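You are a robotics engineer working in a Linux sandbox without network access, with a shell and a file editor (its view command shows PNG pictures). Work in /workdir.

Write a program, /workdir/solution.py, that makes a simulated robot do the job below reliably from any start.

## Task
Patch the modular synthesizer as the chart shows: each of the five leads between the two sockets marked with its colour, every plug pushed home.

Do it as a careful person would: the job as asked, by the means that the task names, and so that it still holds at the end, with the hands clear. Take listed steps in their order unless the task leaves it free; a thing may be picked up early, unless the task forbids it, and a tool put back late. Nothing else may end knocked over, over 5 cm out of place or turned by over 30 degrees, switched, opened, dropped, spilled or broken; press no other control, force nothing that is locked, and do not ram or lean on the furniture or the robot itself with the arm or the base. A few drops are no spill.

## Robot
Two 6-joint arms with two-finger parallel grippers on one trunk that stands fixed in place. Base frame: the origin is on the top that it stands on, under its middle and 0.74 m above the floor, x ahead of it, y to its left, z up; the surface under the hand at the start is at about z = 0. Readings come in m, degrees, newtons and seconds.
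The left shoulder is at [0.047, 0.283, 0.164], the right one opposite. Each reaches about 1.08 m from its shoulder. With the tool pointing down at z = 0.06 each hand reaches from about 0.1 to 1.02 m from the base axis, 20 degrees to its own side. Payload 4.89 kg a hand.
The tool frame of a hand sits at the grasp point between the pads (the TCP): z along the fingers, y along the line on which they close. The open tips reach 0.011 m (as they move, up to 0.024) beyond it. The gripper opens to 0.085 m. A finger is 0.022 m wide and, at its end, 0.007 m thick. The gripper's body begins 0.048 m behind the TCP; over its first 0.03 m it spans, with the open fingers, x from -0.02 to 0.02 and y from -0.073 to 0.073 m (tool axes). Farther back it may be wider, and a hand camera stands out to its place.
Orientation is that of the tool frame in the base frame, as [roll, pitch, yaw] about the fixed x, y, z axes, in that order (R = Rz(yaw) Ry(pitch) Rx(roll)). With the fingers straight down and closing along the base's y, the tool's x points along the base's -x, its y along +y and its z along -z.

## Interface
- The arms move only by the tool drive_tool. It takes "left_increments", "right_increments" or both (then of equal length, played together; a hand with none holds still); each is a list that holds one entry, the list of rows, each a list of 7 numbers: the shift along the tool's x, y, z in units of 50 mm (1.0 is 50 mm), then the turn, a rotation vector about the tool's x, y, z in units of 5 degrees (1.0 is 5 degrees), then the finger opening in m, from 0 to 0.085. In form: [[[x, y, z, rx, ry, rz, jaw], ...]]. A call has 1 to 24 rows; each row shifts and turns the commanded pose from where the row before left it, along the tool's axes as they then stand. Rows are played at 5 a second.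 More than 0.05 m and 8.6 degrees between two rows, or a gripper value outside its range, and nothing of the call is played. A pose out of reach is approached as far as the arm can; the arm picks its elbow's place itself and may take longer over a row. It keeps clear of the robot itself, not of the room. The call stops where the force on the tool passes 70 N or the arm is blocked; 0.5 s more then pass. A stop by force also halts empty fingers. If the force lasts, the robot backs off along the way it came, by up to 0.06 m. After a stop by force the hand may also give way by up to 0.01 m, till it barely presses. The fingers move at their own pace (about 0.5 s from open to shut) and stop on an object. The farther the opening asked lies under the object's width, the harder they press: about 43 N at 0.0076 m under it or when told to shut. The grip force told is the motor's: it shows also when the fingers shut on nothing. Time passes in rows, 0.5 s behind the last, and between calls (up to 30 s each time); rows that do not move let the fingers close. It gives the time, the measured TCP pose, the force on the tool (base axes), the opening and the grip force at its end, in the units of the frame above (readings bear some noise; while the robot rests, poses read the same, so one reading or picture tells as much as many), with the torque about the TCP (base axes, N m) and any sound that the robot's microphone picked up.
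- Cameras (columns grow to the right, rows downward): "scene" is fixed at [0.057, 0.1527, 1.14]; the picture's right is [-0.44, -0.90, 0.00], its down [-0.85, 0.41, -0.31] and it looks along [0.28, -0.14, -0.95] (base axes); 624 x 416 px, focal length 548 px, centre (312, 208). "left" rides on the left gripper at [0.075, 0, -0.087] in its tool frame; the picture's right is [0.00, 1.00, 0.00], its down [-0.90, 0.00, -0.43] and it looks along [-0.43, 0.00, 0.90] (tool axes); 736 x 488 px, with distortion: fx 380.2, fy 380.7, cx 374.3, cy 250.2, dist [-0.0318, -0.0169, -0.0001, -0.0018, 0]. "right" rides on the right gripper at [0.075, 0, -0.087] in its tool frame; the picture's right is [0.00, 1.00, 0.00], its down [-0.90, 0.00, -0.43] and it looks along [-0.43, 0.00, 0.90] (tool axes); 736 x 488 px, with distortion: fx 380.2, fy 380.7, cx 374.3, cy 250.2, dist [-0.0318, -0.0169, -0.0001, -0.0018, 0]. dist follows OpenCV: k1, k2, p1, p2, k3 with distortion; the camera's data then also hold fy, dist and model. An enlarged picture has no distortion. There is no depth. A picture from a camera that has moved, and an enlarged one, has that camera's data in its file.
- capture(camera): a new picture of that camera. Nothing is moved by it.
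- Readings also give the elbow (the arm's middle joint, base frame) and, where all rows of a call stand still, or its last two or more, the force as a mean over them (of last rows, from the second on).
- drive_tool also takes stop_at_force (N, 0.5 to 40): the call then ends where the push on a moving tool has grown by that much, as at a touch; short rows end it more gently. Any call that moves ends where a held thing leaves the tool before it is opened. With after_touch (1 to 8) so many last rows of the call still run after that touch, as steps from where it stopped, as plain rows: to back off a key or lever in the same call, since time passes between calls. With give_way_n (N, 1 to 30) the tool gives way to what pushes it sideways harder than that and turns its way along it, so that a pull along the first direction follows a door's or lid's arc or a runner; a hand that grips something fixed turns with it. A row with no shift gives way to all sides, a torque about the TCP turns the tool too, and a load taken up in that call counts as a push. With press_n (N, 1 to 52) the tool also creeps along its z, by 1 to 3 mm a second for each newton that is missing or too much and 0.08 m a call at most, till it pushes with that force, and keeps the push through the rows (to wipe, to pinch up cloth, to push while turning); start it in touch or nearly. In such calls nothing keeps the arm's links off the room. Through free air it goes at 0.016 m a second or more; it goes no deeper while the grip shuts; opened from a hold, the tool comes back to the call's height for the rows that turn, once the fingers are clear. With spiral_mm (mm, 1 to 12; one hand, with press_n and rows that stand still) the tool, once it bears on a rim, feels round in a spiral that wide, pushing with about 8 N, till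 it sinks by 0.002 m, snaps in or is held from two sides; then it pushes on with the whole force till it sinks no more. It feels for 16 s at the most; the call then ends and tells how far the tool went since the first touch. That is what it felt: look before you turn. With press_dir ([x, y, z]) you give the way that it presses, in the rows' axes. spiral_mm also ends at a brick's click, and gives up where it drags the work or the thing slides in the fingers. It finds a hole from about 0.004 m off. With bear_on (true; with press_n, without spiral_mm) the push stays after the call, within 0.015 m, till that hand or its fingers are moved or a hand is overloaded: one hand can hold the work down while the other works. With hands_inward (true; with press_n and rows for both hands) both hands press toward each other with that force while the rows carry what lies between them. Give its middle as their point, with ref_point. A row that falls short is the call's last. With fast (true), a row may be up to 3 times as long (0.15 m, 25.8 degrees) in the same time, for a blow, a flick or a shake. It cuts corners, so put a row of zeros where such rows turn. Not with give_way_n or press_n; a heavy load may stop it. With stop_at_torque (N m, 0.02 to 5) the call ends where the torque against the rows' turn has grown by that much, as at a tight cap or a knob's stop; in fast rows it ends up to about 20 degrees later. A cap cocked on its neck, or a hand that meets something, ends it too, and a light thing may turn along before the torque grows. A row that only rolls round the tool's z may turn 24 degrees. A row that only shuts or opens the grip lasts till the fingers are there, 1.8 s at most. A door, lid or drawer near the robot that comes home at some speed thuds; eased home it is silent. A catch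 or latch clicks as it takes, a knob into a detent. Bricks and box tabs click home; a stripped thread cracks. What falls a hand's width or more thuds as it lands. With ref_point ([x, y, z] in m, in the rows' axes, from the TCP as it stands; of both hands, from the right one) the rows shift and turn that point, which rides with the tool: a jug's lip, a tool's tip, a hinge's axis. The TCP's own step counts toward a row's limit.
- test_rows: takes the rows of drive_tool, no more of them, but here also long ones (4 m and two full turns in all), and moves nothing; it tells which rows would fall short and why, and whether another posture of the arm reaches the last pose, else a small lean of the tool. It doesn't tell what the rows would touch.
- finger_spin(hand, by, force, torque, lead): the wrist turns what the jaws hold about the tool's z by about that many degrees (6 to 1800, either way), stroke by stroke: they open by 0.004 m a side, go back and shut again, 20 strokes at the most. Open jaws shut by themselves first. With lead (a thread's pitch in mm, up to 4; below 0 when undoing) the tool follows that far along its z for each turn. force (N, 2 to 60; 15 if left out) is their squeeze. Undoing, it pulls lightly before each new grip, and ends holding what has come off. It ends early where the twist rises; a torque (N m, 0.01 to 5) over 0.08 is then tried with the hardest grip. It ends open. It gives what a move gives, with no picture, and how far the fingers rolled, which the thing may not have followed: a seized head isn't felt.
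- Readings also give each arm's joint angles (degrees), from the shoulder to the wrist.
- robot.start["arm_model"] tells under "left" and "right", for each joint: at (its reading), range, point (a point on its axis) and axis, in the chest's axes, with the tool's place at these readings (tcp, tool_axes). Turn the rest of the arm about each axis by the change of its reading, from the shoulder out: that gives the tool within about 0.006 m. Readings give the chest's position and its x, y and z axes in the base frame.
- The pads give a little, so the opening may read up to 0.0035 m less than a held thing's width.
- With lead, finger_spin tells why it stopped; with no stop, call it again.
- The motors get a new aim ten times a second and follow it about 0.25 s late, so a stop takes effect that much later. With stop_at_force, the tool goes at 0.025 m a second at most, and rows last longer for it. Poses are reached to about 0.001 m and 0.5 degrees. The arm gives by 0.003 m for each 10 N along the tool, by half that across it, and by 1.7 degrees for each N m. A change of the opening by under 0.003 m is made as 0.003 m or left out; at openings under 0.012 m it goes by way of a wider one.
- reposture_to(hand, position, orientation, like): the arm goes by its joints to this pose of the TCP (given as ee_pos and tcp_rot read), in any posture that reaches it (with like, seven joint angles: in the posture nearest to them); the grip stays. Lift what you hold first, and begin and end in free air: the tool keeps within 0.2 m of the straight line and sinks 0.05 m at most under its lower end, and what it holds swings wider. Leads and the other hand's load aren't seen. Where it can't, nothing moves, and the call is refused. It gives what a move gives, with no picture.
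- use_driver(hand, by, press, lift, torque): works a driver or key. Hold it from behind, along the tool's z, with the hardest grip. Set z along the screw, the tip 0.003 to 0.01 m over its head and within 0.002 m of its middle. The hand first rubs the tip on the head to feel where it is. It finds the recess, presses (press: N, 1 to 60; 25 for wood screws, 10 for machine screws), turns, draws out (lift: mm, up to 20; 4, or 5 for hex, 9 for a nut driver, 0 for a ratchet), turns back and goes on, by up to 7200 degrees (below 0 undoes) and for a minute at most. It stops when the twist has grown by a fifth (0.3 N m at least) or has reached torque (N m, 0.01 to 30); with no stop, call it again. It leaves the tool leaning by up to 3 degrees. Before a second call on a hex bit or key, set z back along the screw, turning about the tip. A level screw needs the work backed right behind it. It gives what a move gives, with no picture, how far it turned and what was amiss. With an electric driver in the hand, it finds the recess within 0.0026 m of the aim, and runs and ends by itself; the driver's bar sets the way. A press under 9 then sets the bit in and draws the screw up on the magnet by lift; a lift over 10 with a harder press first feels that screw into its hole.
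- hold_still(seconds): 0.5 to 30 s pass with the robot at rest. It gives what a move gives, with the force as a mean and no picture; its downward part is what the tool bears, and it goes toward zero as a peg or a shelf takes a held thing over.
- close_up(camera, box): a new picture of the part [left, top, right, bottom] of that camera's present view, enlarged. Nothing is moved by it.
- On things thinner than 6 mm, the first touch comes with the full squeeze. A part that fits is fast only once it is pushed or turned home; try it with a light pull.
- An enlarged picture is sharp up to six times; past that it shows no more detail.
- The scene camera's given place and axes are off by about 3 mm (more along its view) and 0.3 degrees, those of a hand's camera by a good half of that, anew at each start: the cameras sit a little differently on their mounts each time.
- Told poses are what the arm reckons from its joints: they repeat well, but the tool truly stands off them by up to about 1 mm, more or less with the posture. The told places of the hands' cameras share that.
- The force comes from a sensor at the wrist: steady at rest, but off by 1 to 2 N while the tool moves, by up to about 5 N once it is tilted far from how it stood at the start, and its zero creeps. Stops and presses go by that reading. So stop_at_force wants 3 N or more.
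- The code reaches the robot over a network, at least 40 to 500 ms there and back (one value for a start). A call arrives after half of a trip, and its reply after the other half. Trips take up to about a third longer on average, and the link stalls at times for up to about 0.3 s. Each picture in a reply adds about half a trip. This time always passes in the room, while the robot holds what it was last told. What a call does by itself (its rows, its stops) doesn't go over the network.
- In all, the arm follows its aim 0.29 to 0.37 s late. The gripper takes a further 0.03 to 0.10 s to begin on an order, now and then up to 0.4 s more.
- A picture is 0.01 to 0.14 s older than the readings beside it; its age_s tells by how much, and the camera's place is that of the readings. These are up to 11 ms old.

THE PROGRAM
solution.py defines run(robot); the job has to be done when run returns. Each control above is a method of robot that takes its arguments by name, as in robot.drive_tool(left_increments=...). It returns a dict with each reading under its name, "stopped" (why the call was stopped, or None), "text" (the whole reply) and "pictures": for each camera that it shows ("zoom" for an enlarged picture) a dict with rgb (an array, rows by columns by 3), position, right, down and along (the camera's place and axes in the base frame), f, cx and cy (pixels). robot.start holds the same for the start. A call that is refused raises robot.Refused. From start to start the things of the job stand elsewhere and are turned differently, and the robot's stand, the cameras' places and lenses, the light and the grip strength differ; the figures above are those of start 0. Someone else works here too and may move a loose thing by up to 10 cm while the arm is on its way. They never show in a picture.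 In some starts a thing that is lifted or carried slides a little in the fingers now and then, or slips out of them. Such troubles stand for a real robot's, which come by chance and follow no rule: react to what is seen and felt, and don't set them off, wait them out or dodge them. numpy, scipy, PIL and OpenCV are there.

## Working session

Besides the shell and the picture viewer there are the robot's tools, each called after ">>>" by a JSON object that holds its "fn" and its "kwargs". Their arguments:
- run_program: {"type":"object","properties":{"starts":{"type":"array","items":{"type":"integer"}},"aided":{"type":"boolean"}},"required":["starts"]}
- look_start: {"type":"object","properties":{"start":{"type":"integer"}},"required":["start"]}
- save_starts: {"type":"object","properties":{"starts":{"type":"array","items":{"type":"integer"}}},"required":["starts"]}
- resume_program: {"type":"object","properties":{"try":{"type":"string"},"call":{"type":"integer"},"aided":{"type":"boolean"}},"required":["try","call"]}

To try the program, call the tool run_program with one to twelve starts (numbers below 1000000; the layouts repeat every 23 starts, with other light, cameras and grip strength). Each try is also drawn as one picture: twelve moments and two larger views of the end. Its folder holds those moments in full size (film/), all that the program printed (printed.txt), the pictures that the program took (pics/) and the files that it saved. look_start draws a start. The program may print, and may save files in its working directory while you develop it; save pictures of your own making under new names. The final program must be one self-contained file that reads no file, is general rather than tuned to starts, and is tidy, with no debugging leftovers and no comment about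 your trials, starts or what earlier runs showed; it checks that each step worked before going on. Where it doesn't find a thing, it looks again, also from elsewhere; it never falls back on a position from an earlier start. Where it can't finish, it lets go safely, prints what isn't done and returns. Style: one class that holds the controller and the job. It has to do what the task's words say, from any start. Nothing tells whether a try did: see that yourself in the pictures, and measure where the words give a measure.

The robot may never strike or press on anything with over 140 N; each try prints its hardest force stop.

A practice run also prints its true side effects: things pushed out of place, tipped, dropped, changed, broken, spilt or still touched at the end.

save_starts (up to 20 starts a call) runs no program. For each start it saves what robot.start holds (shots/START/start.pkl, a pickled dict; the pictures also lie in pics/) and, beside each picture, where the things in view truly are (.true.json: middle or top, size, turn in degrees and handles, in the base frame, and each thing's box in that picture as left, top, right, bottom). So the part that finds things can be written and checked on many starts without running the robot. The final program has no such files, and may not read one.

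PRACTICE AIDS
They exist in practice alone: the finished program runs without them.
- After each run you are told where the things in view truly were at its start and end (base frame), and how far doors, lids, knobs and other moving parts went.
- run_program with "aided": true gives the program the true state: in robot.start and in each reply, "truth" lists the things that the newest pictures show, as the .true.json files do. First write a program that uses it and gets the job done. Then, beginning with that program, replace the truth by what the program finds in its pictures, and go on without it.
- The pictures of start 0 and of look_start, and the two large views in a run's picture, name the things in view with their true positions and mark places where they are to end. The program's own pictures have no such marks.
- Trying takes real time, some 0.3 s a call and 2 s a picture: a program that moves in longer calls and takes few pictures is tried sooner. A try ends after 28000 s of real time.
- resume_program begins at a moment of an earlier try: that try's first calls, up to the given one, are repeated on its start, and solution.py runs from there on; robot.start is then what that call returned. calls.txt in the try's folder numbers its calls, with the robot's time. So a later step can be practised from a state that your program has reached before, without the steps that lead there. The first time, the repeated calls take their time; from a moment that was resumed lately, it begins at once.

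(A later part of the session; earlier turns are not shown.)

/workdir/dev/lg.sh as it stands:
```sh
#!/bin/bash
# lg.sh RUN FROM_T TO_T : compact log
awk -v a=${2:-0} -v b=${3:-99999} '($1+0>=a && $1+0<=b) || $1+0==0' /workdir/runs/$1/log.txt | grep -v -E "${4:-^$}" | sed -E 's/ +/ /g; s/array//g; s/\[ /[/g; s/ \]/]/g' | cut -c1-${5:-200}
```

```bash
cd /workdir; sed -n 260,640p solution.py
```

```text
        parts = [((0, sign * (width / 2 + 0.0045), z + 0.026), (0.011, 0.004, 0.019)) for sign in (1, -1)]
        parts += [((0, sign * (y + 0.008), z + 0.004), (0.014, 0.012, 0.016)) for sign in (1, -1)]
        parts += [((0, sign * (y / 2 + 0.036), z / 2 - 0.037), (0.016, 0.034 - y / 2, 0.03)) for sign in (1, -1)]
        parts += [((0, 0, -0.16), (0.036, 0.04, 0.09))]
        return [Record(middle=state.place + state.axes @ middle, axes=state.axes, half=np.array(half))
                for middle, half in parts]

    def hand_spheres(self, width):
        """Spheres that fill a hand with its camera, in the tool frame."""
        width = round(width, 3)
        if width not in self.shapes:
            y, z = self.finger_root(width)
            crank = 0.8 * (1 - width / JAW_OPEN) - 0.13
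            knuckle = np.array([0, 0.0306 + 0.0318 * np.cos(crank), 0.0318 * np.sin(crank) - 0.0836])
            parts = [beads((0, y + 0.013, z - 0.005), knuckle, 0.015, 0.018)]
            for x in (-1, 1):
                pad = (0.0065 * x, width / 2 + 0.004)
                parts += [beads((*pad, z + 0.040), (*pad, z + 0.010), 0.0045, 0.008),
                          beads((0.0105 * x, width / 2, z + 0.044), (0.0105 * x, width / 2 + 0.007, z + 0.044), 0, 1),
                          beads((0.004 * x, y + 0.002, z + 0.014), (0.004 * x, y + 0.006, z), 0.010, 0.02),
                          beads((0.011 * x, y, z - 0.002), (0.011 * x, 0.013, -0.07), 0.009, 0.02)]
            finger = np.vstack(parts)
            self.shapes[width] = np.vstack([finger, finger * [1, -1, 1, 1],
                                            beads((0, 0, -0.098), (0, 0, -0.262), 0.046, 0.033),
                                            beads(CAMERA + [0.003, 0, -0.008], (0.05, 0, -0.125), 0.024, 0.025),
                                            beads((-0.042, 0, -0.09), (-0.042, 0, -0.115), 0.024, 0.025)])
        return self.shapes[width]

    def spheres(self, state, width=None):
        """An arm as spheres in the room: those of its links, and those of its hand."""
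        if not hasattr(state, "links"):
            state.links = [np.column_stack([link[:, :3] @ turn.T + shift, link[:, 3]])
                           for link, (turn, shift) in zip(self.arms[state.hand].links,
                                                          self.chain(state.hand, state.joints))]
        shape = self.hand_spheres(self.width(state.hand) if width is None else width)
        return state.links, np.column_stack([shape[:, :3] @ state.axes.T + state.place, shape[:, 3]])

    # ------------------------------------------------------------------ clearance

    def room_gap(self, spheres, skip=None):
        """The least gap between spheres and the room, with the plugs that stand in sockets other than this one."""
        points = spheres[:, :3]
        gaps = [points[:, 2], self.wall - points[:, 0]]
        gaps += [box_distance(box, points) for box in (POLE, self.case, self.chart) if box]
        standing = [beads(self.sockets[index], self.sockets[index] + 0.045 * UP, 0.009, 0.009)
                    for index in self.filled if index != skip]
        return min((np.min(gaps, axis=0) - spheres[:, 3]).min(), self.gap(spheres, np.vstack([self.bumps] + standing)))

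    def cable_gap(self, spheres):
        """The least gap between spheres and the space that the cables take over the panel."""
        if not self.filled:
            return np.inf
        space = Record(middle=self.case.middle, axes=self.case.axes, half=self.case.half + 0.075 * UP)
        return (box_distance(space, spheres[:, :3]) - spheres[:, 3]).min()

    def own_gap(self, state):
        """The least gap of an arm to itself, with its fingers open."""
        links, palm = self.spheres(state, JAW_OPEN)
        return min(self.gap(np.vstack([*links[3:], palm]), np.vstack(links[:2])) - 0.008,
                   self.gap(palm[palm[:, 3] < 0.04], links[2]), self.gap(links[1], POLE_BEADS))

    @staticmethod
    def gap(a, b):
        return (cdist(a[:, :3], b[:, :3]) - a[:, 3:] - b[:, 3]).min() if len(a) and len(b) else np.inf

    def gaps(self, states, others=None, widths=None, roomy=False, skip=None):
        """The gaps of arms in these states to each other, themselves and the room; if roomy, also to the cables."""
        everyone = {hand: self.state(hand) for hand in HANDS if hand not in states} | (others or {}) | states
        bodies = {hand: self.spheres(state, (widths or {}).get(hand)) for hand, state in everyone.items()}
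        (links_a, palm_a), (links_b, palm_b) = bodies.values()
        gaps = [min(self.gap(palm_a, palm_b), self.gap(np.vstack([*links_a, palm_a]), np.vstack(links_b)) - 0.02,
                    self.gap(np.vstack(links_a), palm_b) - 0.02)]
        for hand, state in states.items():
            links, palm = bodies[hand]
            body = np.vstack([*links[2:], palm])
            gaps += [self.own_gap(state) - OWN_MARGIN, self.room_gap(body, skip)]
            if roomy:
                gaps.append(self.cable_gap(body))
            if roomy and self.held[hand]:
                plug = self.plug_spheres(self.plug_in(state))
                gaps += [self.room_gap(plug, skip), self.cable_gap(plug)]
        return np.array(gaps)

    def clearance(self, *arguments, **options):
        return self.gaps(*arguments, **options).min()

    @staticmethod
    def plug_spheres(plug):
        return np.vstack([beads(point_on(plug, PIN_RADIUS), point_on(plug, PIN_END), PIN_RADIUS, 0.005),
                          beads(point_on(plug, PIN_END + 0.003), point_on(plug, PLUG_END), BARREL_RADIUS, 0.008)])

    def plug_in(self, state):
        """Where the plug that a hand holds is, with the hand in this state."""
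        hold = self.held[state.hand]
        return Record(tip=state.place + state.axes @ hold.tip, axis=state.axes @ hold.axis)

    def span(self, states):
        """How far apart the ends of the lead in hand are, where both are fast."""
        holders = [hand for hand in HANDS if self.held[hand]]
        ends = [point_on(self.plug_in(states.get(hand) or self.state(hand)), PLUG_END) for hand in holders]
        ends += [self.sockets[index] + (PLUG_END - PIN_END) * UP for index, colour in self.filled.items()
                 if holders and colour == self.held[holders[0]].colour]
        return norm(ends[0] - ends[1]) if len(ends) == 2 else 0.0

    def loop_depth(self, spheres):
        """How deep spheres are within the reach of the finished leads' loops."""
        loops = [self.sockets[self.patch[colour]] + (PLUG_END - PIN_END) * UP
                 for colour in set(self.filled.values()) if not self.missing(colour)]
        return np.max([(LOOP_REACH - cdist(spheres[:, :3], ends).sum(axis=1)) / 2 + spheres[:, 3] for ends in loops],
                      initial=0)

    def may_catch(self, states):
        return any((self.held[hand] and self.filled) or self.loop_depth(self.spheres(state)[1]) > 0
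                   for hand, state in states.items())

    def exposure(self, way):
        """How much a way sweeps the hands sideways through the loops."""
        return sum(self.loop_depth(self.spheres(b[hand])[1])
                   * (norm(level(b[hand].place - a[hand].place)) + 0.08 * turn_between(a[hand].axes, b[hand].axes))
                   for a, b in zip(way, way[1:]) for hand in a)

    # ------------------------------------------------------------------ motion

    def turning(self, start, goal):
        """The tool's axes on the way between two states, by the share of the way; big turns follow the joints."""
        if np.abs(goal.joints - start.joints).max() < 1.0:
            vector = Rotation.from_matrix(start.axes.T @ goal.axes).as_rotvec()
            return lambda share: start.axes @ spin(unit(vector), share * norm(vector))
        tool = self.arms[start.hand].tool
        return lambda share: self.chain(start.hand, start.joints + share * (goal.joints - start.joints))[-1][0] @ tool

    def leg(self, starts, goals, step=0.04):
        """The states, row by row, of a straight move that eases in and out; None if an arm can't follow it."""
        turnings = {hand: self.turning(starts[hand], goal) for hand, goal in goals.items()}
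        rows = 0.0
        for hand, goal in goals.items():
            samples = [turnings[hand](share) for share in np.linspace(0, 1, 7)]
            turn = 6 * max(turn_between(a, b) for a, b in zip(samples, samples[1:]))
            rows = max(rows, norm(goal.place - starts[hand].place) / step, turn / np.radians(7.5))
        count = int(np.ceil(rows)) + 2
        speeds = np.minimum(1, np.minimum(np.arange(count) + 0.5, count - np.arange(count) - 0.5) / 2)
        way, last = [], starts
        for share in np.cumsum(speeds)[:-1] / speeds.sum():
            way.append({hand: self.posture(hand, starts[hand].place + share * (goal.place - starts[hand].place),
                                           turnings[hand](share)) for hand, goal in goals.items()})
            if not all(way[-1].values()):
                return None
        for states in way + [goals]:
            if any(np.abs(states[hand].joints - last[hand].joints).max() > 0.6 for hand in goals):
                return None
            last = states
        return way + [goals]

    def route(self, goals, widths=None, detours=25):
        """Legs that lead to the goals clear of everything and without straining the lead; None if none is found."""
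        starts = {hand: self.state(hand) for hand in goals}
        others = {hand: self.state(hand) for hand in HANDS if hand not in goals}
        widths = {hand: max(self.width(hand), (widths or {}).get(hand, 0)) for hand in goals}
        at_ends = [self.gaps(states, others, widths, True) for states in (starts, goals)]
        margins = np.minimum(MARGIN, np.min(at_ends, axis=0) - 0.002)
        slack = max(SPAN, self.span(starts), self.span(goals)) + 0.005

        def raised(states, by):
            return [{hand: self.shifted(state, by * UP) for hand, state in states.items()}] if by else []

        def aside(scatter):
            share = self.random.uniform(0.2, 0.8)
            return {hand: self.posture(hand, starts[hand].place + share * (goal.place - starts[hand].place)
                                       + self.random.normal(0, scatter, 3) + scatter * UP,
                                       self.turning(starts[hand], goal)(self.random.uniform()))
                    for hand, goal in goals.items()}

        def laid(stops):
            if all(all(stop.values()) for stop in stops):
                legs = [self.leg(a, b) for a, b in zip([starts] + stops, stops + [goals])]
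                if all(legs) and all(self.span(states) <= slack for way in legs for states in way):
                    return legs
            return None

        rises = (0, 0.04, 0.09, 0.15) if self.filled else (0, 0.09)
        plans = [(up + down, laid(raised(starts, up) + raised(goals, down))) for up in rises for down in rises]
        plans = self.ranked([(rise + 300 * self.exposure(sum(legs, [starts])), legs) for rise, legs in plans if legs])
        for legs in itertools.chain((legs for _, legs in plans),
                                    (laid([aside(0.05 + 0.1 * i / detours)]) for i in range(detours))):
            if legs and all(all(self.gaps(states, others, widths, True) >= margins) for way in legs for states in way):
                return legs
        return None

    def drive(self, rows, **options):
        """Play rows for one hand or both; tells why the call stopped, if it did."""
        self.reply = self.robot.drive_tool(**{hand + "_increments": [[[float(value) for value in row] for row in part]]
                                              for hand, part in rows.items()}, **options)
        self.snapped |= "snap" in self.reply["text"]
        return self.reply["stopped"]

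    def play(self, way, **options):
        rows = {}
        for hand in way[0]:
            states = [self.state(hand)] + [states[hand] for states in way]
            rows[hand] = [[*a.axes.T @ (b.place - a.place) / 0.05,
                           *Rotation.from_matrix(a.axes.T @ b.axes).as_rotvec(degrees=True) / 5, self.jaw[hand]]
                          for a, b in zip(states, states[1:])]
        return self.drive(rows, **options)

    def off_by(self, goals):
        return max(norm(self.state(hand).place - goal.place) + 0.1 * turn_between(self.state(hand).axes, goal.axes)
                   for hand, goal in goals.items())

    def calls(self, way):
        """A way cut into calls (wary, rows). A wary one turns little, as turning shifts the force reading."""
        calls = []
        for states in way:
            wary = self.may_catch(states)
            was_wary, rows = calls[-1] if calls else (None, [])
            if (wary != was_wary or len(rows) == 24
                    or wary and any(turn_between(rows[0][hand].axes, states[hand].axes) > 0.45 for hand in states)):
                calls.append((wary, []))
            calls[-1][1].append(states)
        return calls

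    def follow(self, way):
        """Go along a way, and tell whether the arm got there; where a cable may catch, go back at the first pull."""
        gone = [{hand: self.state(hand) for hand in way[0]}]
        for wary, rows in self.calls(way):
            stopped = self.play(rows, **({"stop_at_force": SNAG} if wary else {}))
            gone += rows
            if any(map(self.lost, HANDS)):
                raise RuntimeError("a plug has slipped from the fingers")
            if stopped:
                here = int(np.argmin([self.off_by(states) for states in gone]))
                self.play(gone[max(here - 2, 0):here + 1][::-1], stop_at_force=3 * SNAG)
                raise RuntimeError("a move met with resistance")
            if 0.004 < self.off_by(rows[-1]) < 0.015:
                self.play(rows[-1:], stop_at_force=SNAG)
            if self.off_by(rows[-1]) > 0.008:
                return False
        return True

    def travel(self, options, widths=None):
        """Go to the first option that has a route; each has its goals for one hand or both. Gives that option."""
        for option in itertools.islice(options, 12):
            legs = self.route(option.goals, widths)
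            if legs:
                self.jaw.update(widths or {})
                if all(self.follow(way) for way in legs):
                    return option
        raise RuntimeError("no free way was found")

    def glide(self, goal, step=0.025):
        """A short straight move whose way has been checked before."""
        way = goal and self.leg({goal.hand: self.state(goal.hand)}, {goal.hand: goal}, step)
        if not way or not self.follow(way):
            raise RuntimeError("a straight move is out of reach")

    def shifted(self, state, shift):
        return self.posture(state.hand, state.place + shift, state.axes)

    def nudge(self, hand, shift, step=0.004, **options):
        """Shift the commanded pose, whatever the arm has given way by; tells whether the call stopped."""
        count = int(np.clip(np.ceil(norm(shift) / step), 1, 24))
        return self.drive({hand: [[*shift @ self.state(hand).axes / 0.05 / count, 0, 0, 0, self.jaw[hand]]] * count},
                          **options)

    def set_jaw(self, hand, width):
        self.jaw[hand] = width
        self.nudge(hand, np.zeros(3))

    def reachable(self, hand, poses, width=None, margin=MARGIN):
        """Options for travel out of (cost, place, axes): those that are free, the cheapest and nearest first."""
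        now = self.state(hand)
        states = [(cost, self.posture(hand, place, axes)) for cost, place, axes in poses]
        states = [(cost + 0.15 * np.abs(state.joints - now.joints).max()
                   + 15 * self.loop_depth(self.spheres(state, width)[1]), state) for cost, state in states if state]
        for _, state in self.ranked(states):
            if self.span({hand: state}) <= SPAN and self.clearance({hand: state}, None, {hand: width}, True) >= margin:
                yield Record(goals={hand: state})

    def parked(self, hand):
        side = SIDE[hand] * LEFT
        return self.posture(hand, 0.36 * AHEAD + 0.54 * side + 0.36 * UP, frame(-UP, -side))

    def park(self, hand):
        side, spot = SIDE[hand] * LEFT, self.parked(hand).place
        if norm(self.state(hand).place - spot) > 0.02:
            poses = [(norm(shift) * 5 + 0.2 * abs(yaw), spot + shift, frame(-UP, spin(UP, yaw) @ -side))
                     for shift in (0 * UP, 0.1 * UP, -0.1 * side) for yaw in np.radians([0, -45, 45, -90, 90])]
            self.travel(self.reachable(hand, poses, JAW_OPEN), {hand: JAW_OPEN})

    # ------------------------------------------------------------------ pictures

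    def snap(self, hand):
        return self.develop(hand, self.robot.capture(camera=hand)["pictures"][hand])

    def develop(self, hand, picture):
        """Turn a picture into a view: free of distortion and colour cast, with what may hide things in it."""
        f, cx, cy = picture["f"], picture["cx"], picture["cy"]
        lens = np.array([[f, 0, cx], [0, f, cy], [0, 0, 1]])
        taken = np.array([[f, 0, cx], [0, picture.get("fy", f), cy], [0, 0, 1]])
        distortion = np.array(picture.get("dist", np.zeros(5)), float)
        rgb = cv2.undistort(np.asarray(picture["rgb"], np.float32), taken, distortion, None, lens)
        if hand not in self.white:
            pixels = cv2.blur(rgb, (5, 5))[::4, ::4].reshape(-1, 3)
            value = pixels.max(axis=1)
            grey = pixels[(pixels.min(axis=1) > 0.6 * value) & (value > np.median(value)) & (value < 250)]
            cast = np.median(grey / grey.mean(axis=1, keepdims=True), axis=0)
            self.white[hand] = (cast * min(1, np.median(grey) / BRIGHTNESS)).astype(np.float32)
        axes = Rotation.from_matrix(np.array([picture[key] for key in ("right", "down", "along")])).as_matrix()
        state = self.state(hand)
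        eye = state.place - self.mount[hand][6:] + state.axes @ CAMERA
        view = Record(hand=hand, rgb=cv2.GaussianBlur(rgb / self.white[hand], (0, 0), 0.7), f=f, lens=lens,
                      centre=np.array([cx, cy]), told=(eye, axes),
                      fingers=[box for side in HANDS for box in self.finger_boxes(side)], tints={})
        self.mount_view(view, self.mount[hand])
        return view

    @staticmethod
    def mount_view(view, mount):
        """Correct a view's pose by its camera's shift and turn on the mount, and by its arm's offset."""
        eye, axes = view.told
        view.eye = eye + mount[:3] @ axes + mount[6:]
        view.axes = Rotation.from_rotvec(mount[3:6]).as_matrix() @ axes

    @staticmethod
    def project(view, points):
        local = (points - view.eye) @ view.axes.T
        return view.centre + view.f * local[..., :2] / np.maximum(local[..., 2:], 1e-3)

    @staticmethod
    def rays(view, pixels):
        return unit((np.asarray(pixels) - view.centre) / view.f @ view.axes[:2] + view.axes[2])

    def on_plane(self, view, pixels, point, normal=UP):
        rays = self.rays(view, pixels)
        return view.eye + rays * ((point - view.eye) @ normal / (rays @ normal))[..., None]

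    def triangulate(self, sightings):
        """The point nearest to the rays of (view, pixel) pairs, and how far the worst ray misses it."""
        rays = [(view.eye, self.rays(view, pixel)) for view, pixel in sightings]
        across = [np.eye(3) - np.outer(ray, ray) for _, ray in rays]
        point = np.linalg.solve(sum(across) + 1e-9 * np.eye(3), sum(m @ eye for m, (eye, _) in zip(across, rays)))
        return point, max(norm(m @ (point - eye)) for m, (eye, _) in zip(across, rays))

    @staticmethod
    def sample(image, pixels):
        return map_coordinates(image, [pixels[..., 1], pixels[..., 0]], order=1, cval=0.0)

    def visible(self, view, points):
        pixels = self.project(view, points)
        seen = np.all((pixels > 3) & (pixels < np.array(view.rgb.shape[1::-1]) - 4), axis=-1)
        for box in view.fingers + ([self.case] if self.case else []):
            seen &= ~box_hides(box, view.eye, points)
        return seen

    @staticmethod
    def tint(view, colour):
        """How strongly each pixel shows the colour, and the mask of the pixels that have it."""
        if colour not in view.tints:
            red, green, blue = cv2.split(view.rgb)
            a, b, hue = red - (green + blue) / 2, (green - blue) * 0.866, np.radians(HUES[colour])
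            along, across = a * np.cos(hue) + b * np.sin(hue), b * np.cos(hue) - a * np.sin(hue)
            strength = np.maximum(along - 1.5 * np.abs(across), 0).astype(np.float32)
            mask = strength > 0.3 * np.maximum(np.maximum(red, green), blue) + 4
            view.tints[colour] = Record(strength=strength, mask=mask.astype(np.float32))
        return view.tints[colour]

    def other_lead(self, view, colour, pixels):
        """Whether a lead of another colour shows at these pixels, and so may hide this one."""
        return sum(self.sample(self.tint(view, name).mask, pixels) for name in HUES if name != colour) > 0.5

    def blobs(self, view, colour, thickness):
        """Patches of a colour that are thicker than so many pixels (a number, or one for each pixel)."""
        mask = cv2.morphologyEx(self.tint(view, colour).mask.astype(np.uint8), cv2.MORPH_CLOSE, np.ones((3, 3)))
        depth = cv2.distanceTransform(mask, cv2.DIST_L2, cv2.DIST_MASK_PRECISE)
        count, labels = cv2.connectedComponents((2 * depth - 1 > thickness).astype(np.uint8))
        found = []
        for label in range(1, count):
            rows, columns = np.nonzero(labels == label)
            radius = depth[rows, columns].max()
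            pixels = np.column_stack([columns, rows])
            middle = np.average(pixels, axis=0, weights=depth[rows, columns] ** 2)
            seeds = []
```

```bash
cd /workdir; dev/lg.sh 051_start14 590 760 'zzzz' 190 | head -70; echo ......; dev/lg.sh 051_start14 1315 1480 'zzzz' 190 | head -70
```

```text
 595.4 order [(0.09, 'red'), (0.45, 'yellow'), (0.59, 'blue')]
 595.4 choices [(1.36, 'left', ([181., 225., 7.])), (0.66, 'left', ([216., 197., 7.])), (1.76, 'right', ([181., 225., 7.])), (0.73, 'right', ([216., 197., 7.]))]
 601.3 at left [274.84 214.52 197.17] err [1.22 -0.48 0.17] 0.412 F [-0.1 -1.1 0.9] w 0.085 j [17. -30. 134. 103. 90. 77.] D 0
 601.3 snap v047_l
 603.0 at left [207.34 253.32 197.27] err [-0.46 0.32 0.27] 0.100 F [0.8 -0.9 0.4] w 0.085 j [12. -48. 139. 92. 90. 72.] D 0
 603.0 snap v048_l
 603.0 cand red [199.48 265.25 6.3] [-0.42 -0.91 0.] 1.400 0.600 1.000 26 [0.34 0.28]
 603.0 cand red [240.74 234.09 6.24] [-0.56 -0.83 0.02] 1.400 0.600 1.000 26 [0.25 0.32]
 603.0 cand yellow [345.9 273.95 8.92] [0.23 -0.96 0.15] 1.400 0.600 1.000 26 [0.22 0.59]
 603.0 cand yellow [376.33 282.44 5.95] [0.4 -0.9 -0.16] 1.233 0.433 1.000 19 [-0.01 0.19]
 603.0 choices [(1.36, 'left', ([181., 225., 7.])), (0.63, 'left', ([216., 197., 7.]))]
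 603.0 PICK left red [216.02 197.4 7.] [-0.56 -0.83 0.]
 606.3 at left [221.44 203.62 128.87] err [0.64 -0.86 0.52] 0.221 F [0. 0.1 0.2] w 0.085 j [33. -28. 144. 116. 100. 90.] D 0
 606.3 grip 0.422 0.014 [0. 0. 1.] [0.1 0.14 -0.98]
 608.0 at left [220.84 205.02 77.77] err [0.04 0.54 -0.58] 0.291 F [0. -0.3 0.1] w 0.014 j [33. -22. 150. 129. 100. 89.] D 0
 608.0 snap v049_l
 608.0 still (0.96, 25, ([0.26, -0.2 , 0.1]))
 610.0 at left [220.24 205.12 36.07] err [-0.56 0.64 -0.28] 0.451 F [0.5 -0.3 0.4] w 0.014 j [34. -13. 154. 141. 100. 90.] D 0
 611.3 STOP stopped in row 4 (left hand): the force on the tool changed by as much as was asked; the commanded pose now lies on the row's line, as far along as the tool got
 612.2 down [-0.46 0.64 5.12]
 613.4 jaw left 0.000 0.000 29.100 [0.6 -0.6 -0.1]
 614.5 jaw left 0.014 0.014 0.100 [1.2 -0.8 -0.3]
 616.4 at left [220.94 204.72 128.37] err [0.14 0.24 0.02] 0.391 F [0.2 -1. -0.6] w 0.014 j [33. -28. 144. 116. 100. 89.] D 0
 616.4 SETBACK the fingers did not close on the red pin
 627.3 at left [361.14 539.82 359.17] err [1.14 -0.18 -0.83] 0.283 F [-0.4 -0.3 0.] w 0.085 j [-46. -27. 108. 81. 90. 44.] D 0
 627.3 order [(0.09, 'red'), (0.45, 'yellow'), (0.59, 'blue')]
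 627.3 choices [(1.36, 'left', ([181., 225., 7.])), (0.63, 'left', ([216., 197., 7.])), (1.76, 'right', ([181., 225., 7.])), (0.86, 'right', ([216., 197., 7.]))]
 631.4 at left [273.14 214.32 196.67] err [-0.39 -0.57 -0.33] 0.436 F [-0.2 0. 0.9] w 0.085 j [17. -30. 134. 103. 90. 78.] D 0
 631.4 snap v050_l
 633.1 at left [208.04 252.72 196.57] err [0.33 -0.17 -0.43] 0.374 F [0.4 -0.4 0.9] w 0.085 j [12. -48. 140. 92. 90. 71.] D 0
 633.1 snap v051_l
 633.1 cand red [199.43 264.91 7.5] [-0.42 -0.91 0.02] 1.400 0.600 1.000 26 [0.28 0.3]
 633.1 cand red [240.25 233.25 7.31] [-0.55 -0.83 0.01] 1.400 0.600 1.000 26 [0.2 0.31]
 633.1 cand yellow [345.59 273.71 9.41] [0.25 -0.96 0.13] 1.400 0.600 1.000 26 [0.14 0.53]
 633.1 cand yellow [375.97 282.21 6.54] [0.4 -0.9 -0.16] 1.233 0.433 1.000 18 [-0.06 0.19]
 633.1 cand yellow [373.24 292.35 7.51] [-0.18 0.97 0.14] 0.849 0.449 0.481 12 [-0.06 1.28]
 633.1 choices [(1.36, 'left', ([181., 225., 7.])), (0.63, 'left', ([216., 197., 7.]))]
 633.1 PICK left red [215.87 196.68 7.] [-0.55 -0.83 -0.]
 636.3 at left [220.94 204.42 128.77] err [0.33 0.63 0.43] 0.421 F [0. -0.3 -0.1] w 0.085 j [34. -28. 144. 116. 100. 90.] D 0
 636.3 grip 0.422 0.014 [0. 0. 1.] [0.1 0.14 -0.98]
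 638.1 at left [221.44 204.22 77.87] err [0.83 0.43 -0.47] 0.312 F [0. -0.6 0.2] w 0.014 j [33. -21. 150. 129. 100. 90.] D 0
 638.1 snap v052_l
 638.1 still (1.0, 26, ([0.02, -0.57, 0.12]))
 639.8 at left [220.14 203.52 36.47] err [-0.47 -0.27 0.13] 0.126 F [0.5 -1. -0.6] w 0.014 j [34. -13. 154. 141. 100. 90.] D 0
 641.2 STOP stopped in row 4 (left hand): the force on the tool changed by as much as was asked; the commanded pose now lies on the row's line, as far along as the tool got
 642.2 down [-0.67 -0.37 5.63]
 643.3 jaw left 0.000 0.000 30.300 [0. -0.3 -0.1]
 644.5 jaw left 0.014 0.014 0.100 [0.1 -0.4 -0.7]
 646.5 at left [220.74 204.02 128.07] err [0.13 0.23 -0.27] 0.117 F [0.3 -0.6 -0.3] w 0.014 j [33. -28. 144. 116. 100. 90.] D 0
 646.5 SETBACK the fingers did not close on the red pin
 657.6 at left [360.94 540.12 360.47] err [0.94 0.12 0.47] 0.316 F [0.3 -1.3 0.] w 0.085 j [-46. -27. 108. 81. 90. 44.] D 0
 657.6 order [(0.09, 'red'), (0.45, 'yellow'), (0.59, 'blue')]
 657.6 choices [(1.49, 'left', ([181., 225., 7.])), (0.63, 'left', ([216., 197., 7.])), (1.76, 'right', ([181., 225., 7.])), (0.86, 'right', ([216., 197., 7.]))]
 659.8 at left [360.94 539.92 400.27] err [0. -0.2 -0.2] 0.100 F [-0.2 -0.3 0.1] w 0.085 j [-46. -26. 102. 76. 90. 44.] D 0
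 662.9 at left [265.24 203.62 238.17] err [0.55 -0.58 1.17] 0.374 F [0.3 -1. 0.4] w 0.085 j [20. -32. 128. 97. 90. 60.] D 0
 664.5 at left [265.44 204.42 197.37] err [0.75 0.22 0.37] 0.469 F [-0.6 -1.1 0.3] w 0.085 j [20. -30. 134. 104. 90. 60.] D 0
 664.5 snap v053_l
 666.2 at left [215.44 261.52 196.97] err [-0.4 -0.9 -0.03] 0.224 F [0.1 -1. 0.5] w 0.085 j [9. -48. 139. 92. 90. 49.] D 0
 666.2 snap v054_l
 666.2 cand red [199.59 265.02 7.18] [-0.42 -0.91 0.02] 1.400 0.600 1.000 26 [0.27 0.34]
 666.2 cand red [240.61 233.18 7.04] [-0.55 -0.83 -0.] 1.400 0.600 1.000 26 [0.21 0.37]
 666.2 cand red [244.36 238.77 6.69] [0.55 0.8 -0.22] 0.654 1.372 0.556 14 [0.27 -1.07]
 666.2 cand yellow [376.08 281.96 7.12] [0.37 -0.92 -0.09] 1.367 0.600 1.000 26 [-0.01 0.1]
 666.2 cand yellow [347.19 274.43 6.95] [0.41 -0.91 -0.12] 1.400 0.600 1.000 26 [0.16 0.11]
 666.2 choices [(1.43, 'left', ([181., 225., 7.])), (0.67, 'left', ([216., 196., 7.]))]
 666.2 PICK left red [216.35 196.48 7.] [-0.55 -0.83 -0.]
 669.9 at left [218.74 200.62 127.57] err [-0.39 -0.05 -0.25] 0.207 F [0.4 -0.5 -0.1] w 0.085 j [43. -22. 142. 117. 110. 100.] D 0
 669.9 grip 0.454 0.030 [0. 0. 1.] [0.19 0.29 -0.94]
 671.5 at left [219.24 201.52 78.07] err [0.11 0.85 0.25] 0.207 F [-0.4 -1.2 -0.3] w 0.030 j [43. -15. 147. 129. 110. 100.] D 0
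 671.5 snap v055_l
......
1320.4 at right [359.66 -540.52 359.63] err [-0.34 -0.52 -0.37] 0.141 F [1.1 0. 0.4] w 0.085 j [-46. -27. 108. 81. 90. 44.] D 0
1323.7 at left [271.74 213.92 196.57] err [-1.09 -0.28 -0.43] 0.173 F [0.8 -1.2 0.2] w 0.085 j [17. -31. 134. 103. 90. 77.] D 0
1323.7 snap v091_l
1325.5 at left [207.74 252.72 197.17] err [0.73 0.52 0.17] 0.469 F [0.1 -1.1 -0.4] w 0.085 j [12. -47. 139. 92. 90. 72.] D 0
1325.5 snap v092_l
1325.5 cand red [199.48 264.81 7.55] [-0.43 -0.9 0.] 1.400 0.600 1.000 26 [0.26 0.39]
1325.5 cand red [240.46 233.15 6.74] [-0.55 -0.83 0.03] 1.400 0.600 1.000 26 [0.28 0.35]
1325.5 choices [(0.74, 'left', ([181., 225., 7.])), (0.5, 'left', ([216., 196., 7.]))]
1325.5 PICK left red [216.1 196.36 7.] [-0.55 -0.83 0.]
1329.7 at left [219.04 200.92 127.77] err [0.17 0.36 -0.05] 0.297 F [0.5 -2.2 -0.9] w 0.085 j [43. -22. 142. 117. 110. 100.] D 10
1329.7 grip 0.454 0.030 [0. 0. 1.] [0.19 0.29 -0.94]
1332.5 at left [218.54 201.02 77.57] err [-0.33 0.46 -0.25] 0.245 F [0.3 -1.4 -0.7] w 0.030 j [43. -15. 147. 129. 110. 100.] D 16
1332.5 snap v093_l
1332.5 still (0.92, 24, ([0.22, -0.36, 0.13]))
1335.3 STOP stopped in row 4 (left hand): the force on the tool changed by as much as was asked; the commanded pose now lies on the row's line, as far along as the tool got
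1335.3 SNAG [('left', ([-0.4, -1.7, -0.1]), ([219.04, 200.62, 38.97]))]
1337.7 SETBACK a move met with resistance
1351.1 at left [360.84 540.32 359.97] err [0.84 0.32 -0.03] 0.283 F [0.2 -1.5 0.3] w 0.085 j [-46. -27. 108. 81. 90. 44.] D 0
1351.1 order [(3.01, 'red')]
1351.1 choices [(0.78, 'left', ([181., 225., 7.])), (0.5, 'left', ([216., 196., 7.])), (1.6, 'right', ([181., 225., 7.])), (0.57, 'right', ([216., 196., 7.]))]
1353.2 at left [360.64 540.22 399.87] err [-0.2 -0.1 -0.1] 0.100 F [1. -0.7 0.1] w 0.085 j [-46. -26. 102. 76. 90. 44.] D 0
1356.3 at left [272.24 213.72 235.97] err [-1.07 -0.33 -1.03] 0.173 F [0.3 -0.5 0.2] w 0.085 j [18. -32. 129. 97. 90. 78.] D 0
1357.9 at left [273.84 214.32 197.37] err [0.53 0.27 0.37] 0.245 F [-0.1 -1.1 0.8] w 0.085 j [17. -30. 134. 103. 90. 77.] D 0
1357.9 snap v094_l
1359.6 at left [207.94 251.92 196.57] err [0.44 -0.13 -0.43] 0.361 F [0.4 -1.9 0.3] w 0.085 j [12. -47. 139. 92. 90. 72.] D 0
1359.6 snap v095_l
1359.6 cand red [199.46 265.07 6.65] [-0.43 -0.9 -0.] 1.400 0.600 1.000 26 [0.35 0.38]
1359.6 cand red [240.59 233.33 6.47] [-0.55 -0.83 0.03] 1.400 0.600 1.000 26 [0.28 0.39]
1359.6 choices [(0.74, 'left', ([181., 225., 7.])), (0.5, 'left', ([216., 196., 7.]))]
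1359.6 PICK left red [216.23 196.47 7.] [-0.55 -0.83 0.]
1362.3 at left [218.94 200.92 218.07] err [-0.06 0.26 0.25] 0.385 F [0.2 -1.5 -0.8] w 0.085 j [43. -29. 131. 99. 109. 100.] D 0
1365.6 at left [219.14 201.12 128.07] err [0.14 0.46 0.25] 0.415 F [-0.2 -1.4 -0.4] w 0.085 j [43. -22. 142. 117. 110. 100.] D 10
1365.6 grip 0.454 0.030 [0. 0. 1.] [0.19 0.29 -0.94]
1368.4 at left [218.64 200.32 77.57] err [-0.36 -0.34 -0.25] 0.452 F [-0.2 -1. -0.5] w 0.030 j [43. -15. 147. 129. 110. 100.] D 16
1368.4 snap v096_l
1368.4 still (0.88, 23, ([-0.06, -0.49, 0.09]))
1371.4 STOP stopped in row 4 (left hand): the force on the tool changed by as much as was asked; the commanded pose now lies on the row's line, as far along as the tool got
1371.4 SNAG [('left', ([-0.3, -0.7, -0.5]), ([218.04, 199.92, 37.67]))]
1373.3 SETBACK a move met with resistance
1387.1 at left [360.04 539.42 400.77] err [0.04 -0.58 0.77] 0.224 F [0.2 -1.4 -0.2] w 0.085 j [-46. -26. 102. 76. 90. 44.] D 0
1388.5 at left [360.04 539.32 360.67] err [0.04 -0.68 0.67] 0.173 F [-0.3 -1. 0.4] w 0.085 j [-46. -27. 108. 81. 90. 44.] D 0
1388.5 order [(3.01, 'red')]
1388.5 choices [(0.74, 'left', ([181., 225., 7.])), (0.65, 'left', ([216., 196., 7.])), (1.6, 'right', ([181., 225., 7.])), (0.8, 'right', ([216., 196., 7.]))]
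1390.6 at left [359.94 539.42 400.37] err [-0.1 0.1 -0.3] 0.000 F [-0.3 -1.7 -0.2] w 0.085 j [-46. -26. 102. 76. 90. 44.] D 0
1393.5 at left [232.34 246.02 307.27] err [-0.05 0.07 0.27] 0.224 F [-0.2 -0.8 0.8] w 0.085 j [12. -41. 122. 80. 90. 72.] D 0
1394.9 at left [232.64 245.92 267.07] err [0.25 -0.03 0.07] 0.300 F [0.6 -0.8 0.5] w 0.085 j [12. -42. 128. 85. 90. 72.] D 0
1394.9 snap v097_l
1396.7 at left [166.64 283.42 266.27] err [0.07 -0.53 -0.73] 0.283 F [0.6 -1.4 -0.5] w 0.085 j [1. -59. 130. 72. 90. 61.] D 0
1396.7 snap v098_l
1396.7 cand red [199.83 265.26 6.11] [-0.42 -0.91 -0.01] 1.400 0.600 1.000 26 [0.26 0.36]
1396.7 cand red [240.92 233.48 5.52] [-0.55 -0.83 -0.04] 1.400 0.600 1.000 26 [0.19 0.24]
1396.7 cand red [240.94 233.49 5.49] [-0.55 -0.83 -0.04] 1.400 0.600 1.000 26 [0.19 0.21]
1396.7 cand red [202.01 269.8 5.29] [0.42 0.9 -0.14] 0.688 1.399 0.630 16 [0.36 -0.5]
1396.7 choices [(0.8, 'left', ([181., 225., 7.])), (0.5, 'left', ([216., 197., 7.]))]
1396.7 PICK left red [216.27 196.77 7.] [-0.55 -0.83 -0.]
1399.2 at left [166.44 283.62 306.47] err [-0.2 0.2 0.2] 0.100 F [0.2 -0.7 0.4] w 0.085 j [1. -56. 124. 68. 90. 61.] D 0
1403.2 at left [219.74 201.32 127.57] err [0.68 0.36 -0.25] 0.346 F [1.2 -1. -0.9] w 0.085 j [43. -22. 142. 117. 110. 100.] D 10
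1403.2 grip 0.454 0.030 [0. 0. 1.] [0.19 0.28 -0.94]
1405.9 at left [218.74 200.32 78.07] err [-0.32 -0.64 0.25] 0.101 F [-0.4 -1.5 -0.4] w 0.030 j [43. -15. 147. 129. 110. 100.] D 16
1405.9 snap v099_l
1405.9 still (0.88, 23, ([0.44, -0.81, 0.13]))
1409.0 STOP stopped in row 4 (left hand): the force on the tool changed by as much as was asked; the commanded pose now lies on the row's line, as far along as the tool got
1409.0 SNAG [('left', ([-0.4, -2.1, -0.3]), ([218.14, 201.12, 37.87]))]
1410.9 SETBACK a move met with resistance
1423.3 at left [220.64 201.72 390.07] err [1.1 0.4 0.3] 0.377 F [0.4 -1.9 -0.8] w 0.085 j [42. -28. 106. 74. 110. 100.] D 0
1426.5 at left [360.34 539.92 359.87] err [0.34 -0.08 -0.13] 0.300 F [0.5 -1.8 0.3] w 0.085 j [-46. -27. 108. 81. 90. 44.] D 0
1426.5 order [(3.01, 'red')]
1426.5 choices [(0.78, 'left', ([181., 225., 7.])), (0.7, 'left', ([216., 197., 7.])), (1.67, 'right', ([181., 225., 7.])), (0.77, 'right', ([216., 197., 7.]))]
1430.7 at left [200.64 226.52 196.87] err [0.88 -0.61 -0.13] 0.283 F [-0.2 -1.3 -0.6] w 0.085 j [20. -44. 138. 95. 90. 20.] D 0
1430.7 snap v100_l
```

```bash
cd /workdir; dev/lg.sh 051_start14 1430 1560 'cand' 170 | head -60; ls runs/051_start14 | head -20; ls runs/051_start14 | grep -E "v049|v093|v047|v055"
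```

```text
1430.7 at left [200.64 226.52 196.87] err [0.88 -0.61 -0.13] 0.283 F [-0.2 -1.3 -0.6] w 0.085 j [20. -44. 138. 95. 90. 20.] D 0
1430.7 snap v100_l
1432.6 at left [200.04 302.92 196.97] err [0.28 -0.21 -0.03] 0.361 F [-0.6 -1.6 0.5] w 0.085 j [-7. -59. 141. 82. 90. -7.] D 0
1432.6 snap v101_l
1432.6 choices [(0.78, 'left', ([181., 225., 7.])), (0.5, 'left', ([216., 196., 7.]))]
1432.6 PICK left red [216.29 196.33 7.] [-0.55 -0.83 -0.]
1436.8 at left [219.24 200.82 217.37] err [0.18 0.29 -0.45] 0.275 F [0.7 -1. -0.9] w 0.085 j [43. -28. 131. 99. 110. 100.] D 0
1440.1 at left [219.44 200.92 128.17] err [0.38 0.39 0.35] 0.275 F [0.1 -1.8 -1.2] w 0.085 j [43. -22. 142. 117. 110. 100.] D 10
1440.1 grip 0.454 0.030 [0. 0. 1.] [0.19 0.29 -0.94]
1442.9 at left [219.54 200.52 77.67] err [0.48 -0.01 -0.15] 0.275 F [1. -1.2 -1.2] w 0.030 j [43. -15. 147. 129. 110. 100.] D 16
1442.9 snap v102_l
1442.9 still (0.88, 23, ([0. , -0.24, 0.11]))
1445.7 STOP stopped in row 4 (left hand): the force on the tool changed by as much as was asked; the commanded pose now lies on the row's line, as far along as the tool g
1445.7 SNAG [('left', ([-0.5, -1.7, 0.]), ([219.24, 200.12, 38.67]))]
1448.1 SETBACK a move met with resistance
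1461.6 at left [360.04 540.12 400.47] err [0.04 0.12 0.47] 0.300 F [-0.6 -1.9 -0.6] w 0.085 j [-46. -26. 102. 76. 90. 89.] D 0
1462.9 at left [360.34 540.12 359.87] err [0.34 0.12 -0.13] 0.374 F [0.3 -0.9 1.] w 0.085 j [-46. -27. 108. 81. 90. 89.] D 0
1462.9 order [(6.01, 'red')]
1462.9 choices [(0.81, 'left', ([181., 225., 7.])), (0.5, 'left', ([216., 196., 7.])), (1.67, 'right', ([181., 225., 7.])), (0.77, 'right', ([216., 196., 7.]))]
1465.0 at left [360.44 540.12 399.27] err [0.1 0. -0.6] 0.300 F [0. -1.2 0.4] w 0.085 j [-46. -26. 102. 76. 90. 89.] D 0
1468.8 at left [264.84 202.92 237.37] err [-0.12 -1.03 0.37] 0.141 F [-0.3 -0.4 -0.1] w 0.085 j [20. -32. 128. 97. 90. 60.] D 0
1470.3 at left [265.44 204.72 197.47] err [0.48 0.77 0.47] 0.224 F [-0.2 -1.8 -0.3] w 0.085 j [20. -30. 134. 104. 90. 60.] D 0
1470.3 snap v103_l
1472.1 at left [216.04 261.82 196.47] err [-0.07 -0.35 -0.53] 0.458 F [0.4 -2.1 -0.3] w 0.085 j [9. -47. 139. 92. 90. 48.] D 0
1472.1 snap v104_l
1472.1 choices [(0.74, 'left', ([181., 225., 7.])), (0.65, 'left', ([217., 196., 7.]))]
1472.1 PICK left red [216.57 196.31 7.] [-0.55 -0.84 0.]
1474.8 at left [216.14 262.52 236.97] err [0.1 0.7 0.5] 0.100 F [-0.1 -0.4 -0.7] w 0.085 j [8. -48. 133. 86. 90. 48.] D 0
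1476.7 at left [219.04 201.02 167.67] err [-0.3 0.51 -0.15] 0.232 F [-0.4 -1.2 -0.2] w 0.085 j [43. -26. 138. 108. 110. 100.] D 0
1479.8 at left [219.84 200.42 127.87] err [0.5 -0.09 0.05] 0.365 F [0. -1.1 -0.5] w 0.085 j [43. -22. 142. 116. 110. 101.] D 10
1479.8 grip 0.454 0.020 [0. 0. 1.] [0.19 0.29 -0.94]
1482.6 at left [219.34 200.82 77.87] err [0. 0.31 0.05] 0.328 F [-0.2 -1.4 -0.2] w 0.020 j [43. -15. 147. 129. 110. 100.] D 16
1482.6 snap v105_l
1482.6 still (0.88, 23, ([-0.49, -0.14, 0.12]))
1485.2 at left [219.44 200.72 36.17] err [0.1 0.21 0.35] 0.328 F [0.4 -1.5 -0.6] w 0.020 j [43. -7. 151. 141. 110. 100.] D 20
1486.9 STOP stopped in row 5 (left hand): the force on the tool changed by as much as was asked; the commanded pose now lies on the row's line, as far along as the tool g
1487.8 down [0. -0.09 3.95]
1488.9 jaw left 0.000 0.006 35.400 [0.2 -0.8 -1.]
1493.5 at left [218.74 200.82 127.67] err [-0.6 0.31 -0.15] 0.205 F [-0.1 -0.7 -2.2] w 0.006 j [43. -22. 142. 116. 110. 100.] D 0
1497.3 at left [218.84 201.02 167.57] err [0.1 0.2 -0.1] 0.100 F [-0.3 -1.8 -1.4] w 0.006 j [43. -26. 137. 108. 110. 100.] D 0
1506.5 at left [191.14 200.02 343.97] err [-0.14 0.02 0.27] 0.101 F [2.1 -3.3 -1.9] w 0.006 j [69. -45. 137. 116. 137. 58.] D 0
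1510.9 at left [191.14 200.02 254.07] err [-0.14 0.02 0.37] 0.067 F [1.8 -2.9 -0.6] w 0.006 j [69. -41. 149. 133. 137. 58.] D 0
1510.9 meeting 0.520
1510.9 HANDOVER left [199.86 200.04 230.36] [-0.85 0. -0.52]
1512.3 at right [359.56 -540.12 399.53] err [0. 0.4 0.] 0.000 F [1.6 -1. 0.6] w 0.040 j [-46. -26. 102. 76. 90. 44.] D 0
1517.5 at right [312.56 234.78 335.63] err [-0.03 -0.1 -0.23] 0.266 F [3.7 -0.3 -1.7] w 0.040 j [48. 46. 29. 42. 60. 38.] D 0
1517.5 snap v106_r
1519.5 at right [313.26 164.88 335.23] err [0.7 0. -0.55] 0.213 F [3.2 -0.1 -1.6] w 0.040 j [44. 34. 49. 48. 61. 35.] D 0
1519.5 snap v107_r
1519.5 seen (1.0, 22, ([1.6 , -0.1 , 1.08]), ([-0.01, 0.06, -0.03]))
1521.2 at right [297.06 193.08 305.83] err [-0.32 0.44 -0.07] 0.299 F [3.6 -0.7 -1.9] w 0.040 j [45. 34. 54. 54. 57. 37.] D 0
1523.2 at right [254.86 195.48 264.03] err [-0.03 -0.59 0.35] 0.409 F [3.2 -0.6 -1.5] w 0.040 j [48. 30. 66. 65. 56. 40.] D 0
1524.5 jaw right 0.000 0.014 36.900 [3.7 -0.2 -1.5]
1525.7 jaw left 0.030 0.030 0.000 [2.1 -3.3 -0.6]
1527.7 at left [128.84 199.92 303.27] err [0.4 -0.07 -0.49] 0.369 F [2.3 -2.9 -0.9] w 0.030 j [87. -40. 137. 100. 142. 85.] D 0
1532.0 at left [360.54 539.62 450.77] err [0.54 -0.38 0.77] 0.100 F [0.4 -1.1 -0.1] w 0.085 j [-46. -24. 93. 69. 90. -1.] D 0
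1533.7 at left [359.84 540.32 359.87] err [-0.16 0.32 -0.13] 0.224 F [0.5 -1.3 0.6] w 0.085 j [-46. -27. 108. 81. 90. -1.] D 0
1544.9 at right [255.36 135.68 515.63] err [0.5 0.2 0.02] 0.000 F [3. -0.5 -2.6] w 0.014 j [44. 33. 22. 22. 58. 36.] D 0
1554.5 at right [278.86 246.58 465.83] err [-0.26 -0.08 0.12] 0.183 F [0.6 -1.1 0.3] w 0.014 j [56. 25. 44. 76. 76. -63.] D 0
1554.5 LAY 0.339 10 [-0.5 0.87 0.] -1.000
calls.txt
film
film.png
log.txt
pics
printed.txt
s0177.jpg
s0463.jpg
s0616.jpg
s0646.jpg
s0679.jpg
s0712.jpg
s0881.jpg
s1184.jpg
s1335.jpg
s1337.jpg
s1371.jpg
s1373.jpg
s1409.jpg
s1410.jpg
v047_l.jpg
v047_l.pkl
v049_l.jpg
v049_l.pkl
v055_l.jpg
v055_l.pkl
v093_l.jpg
v093_l.pkl
```

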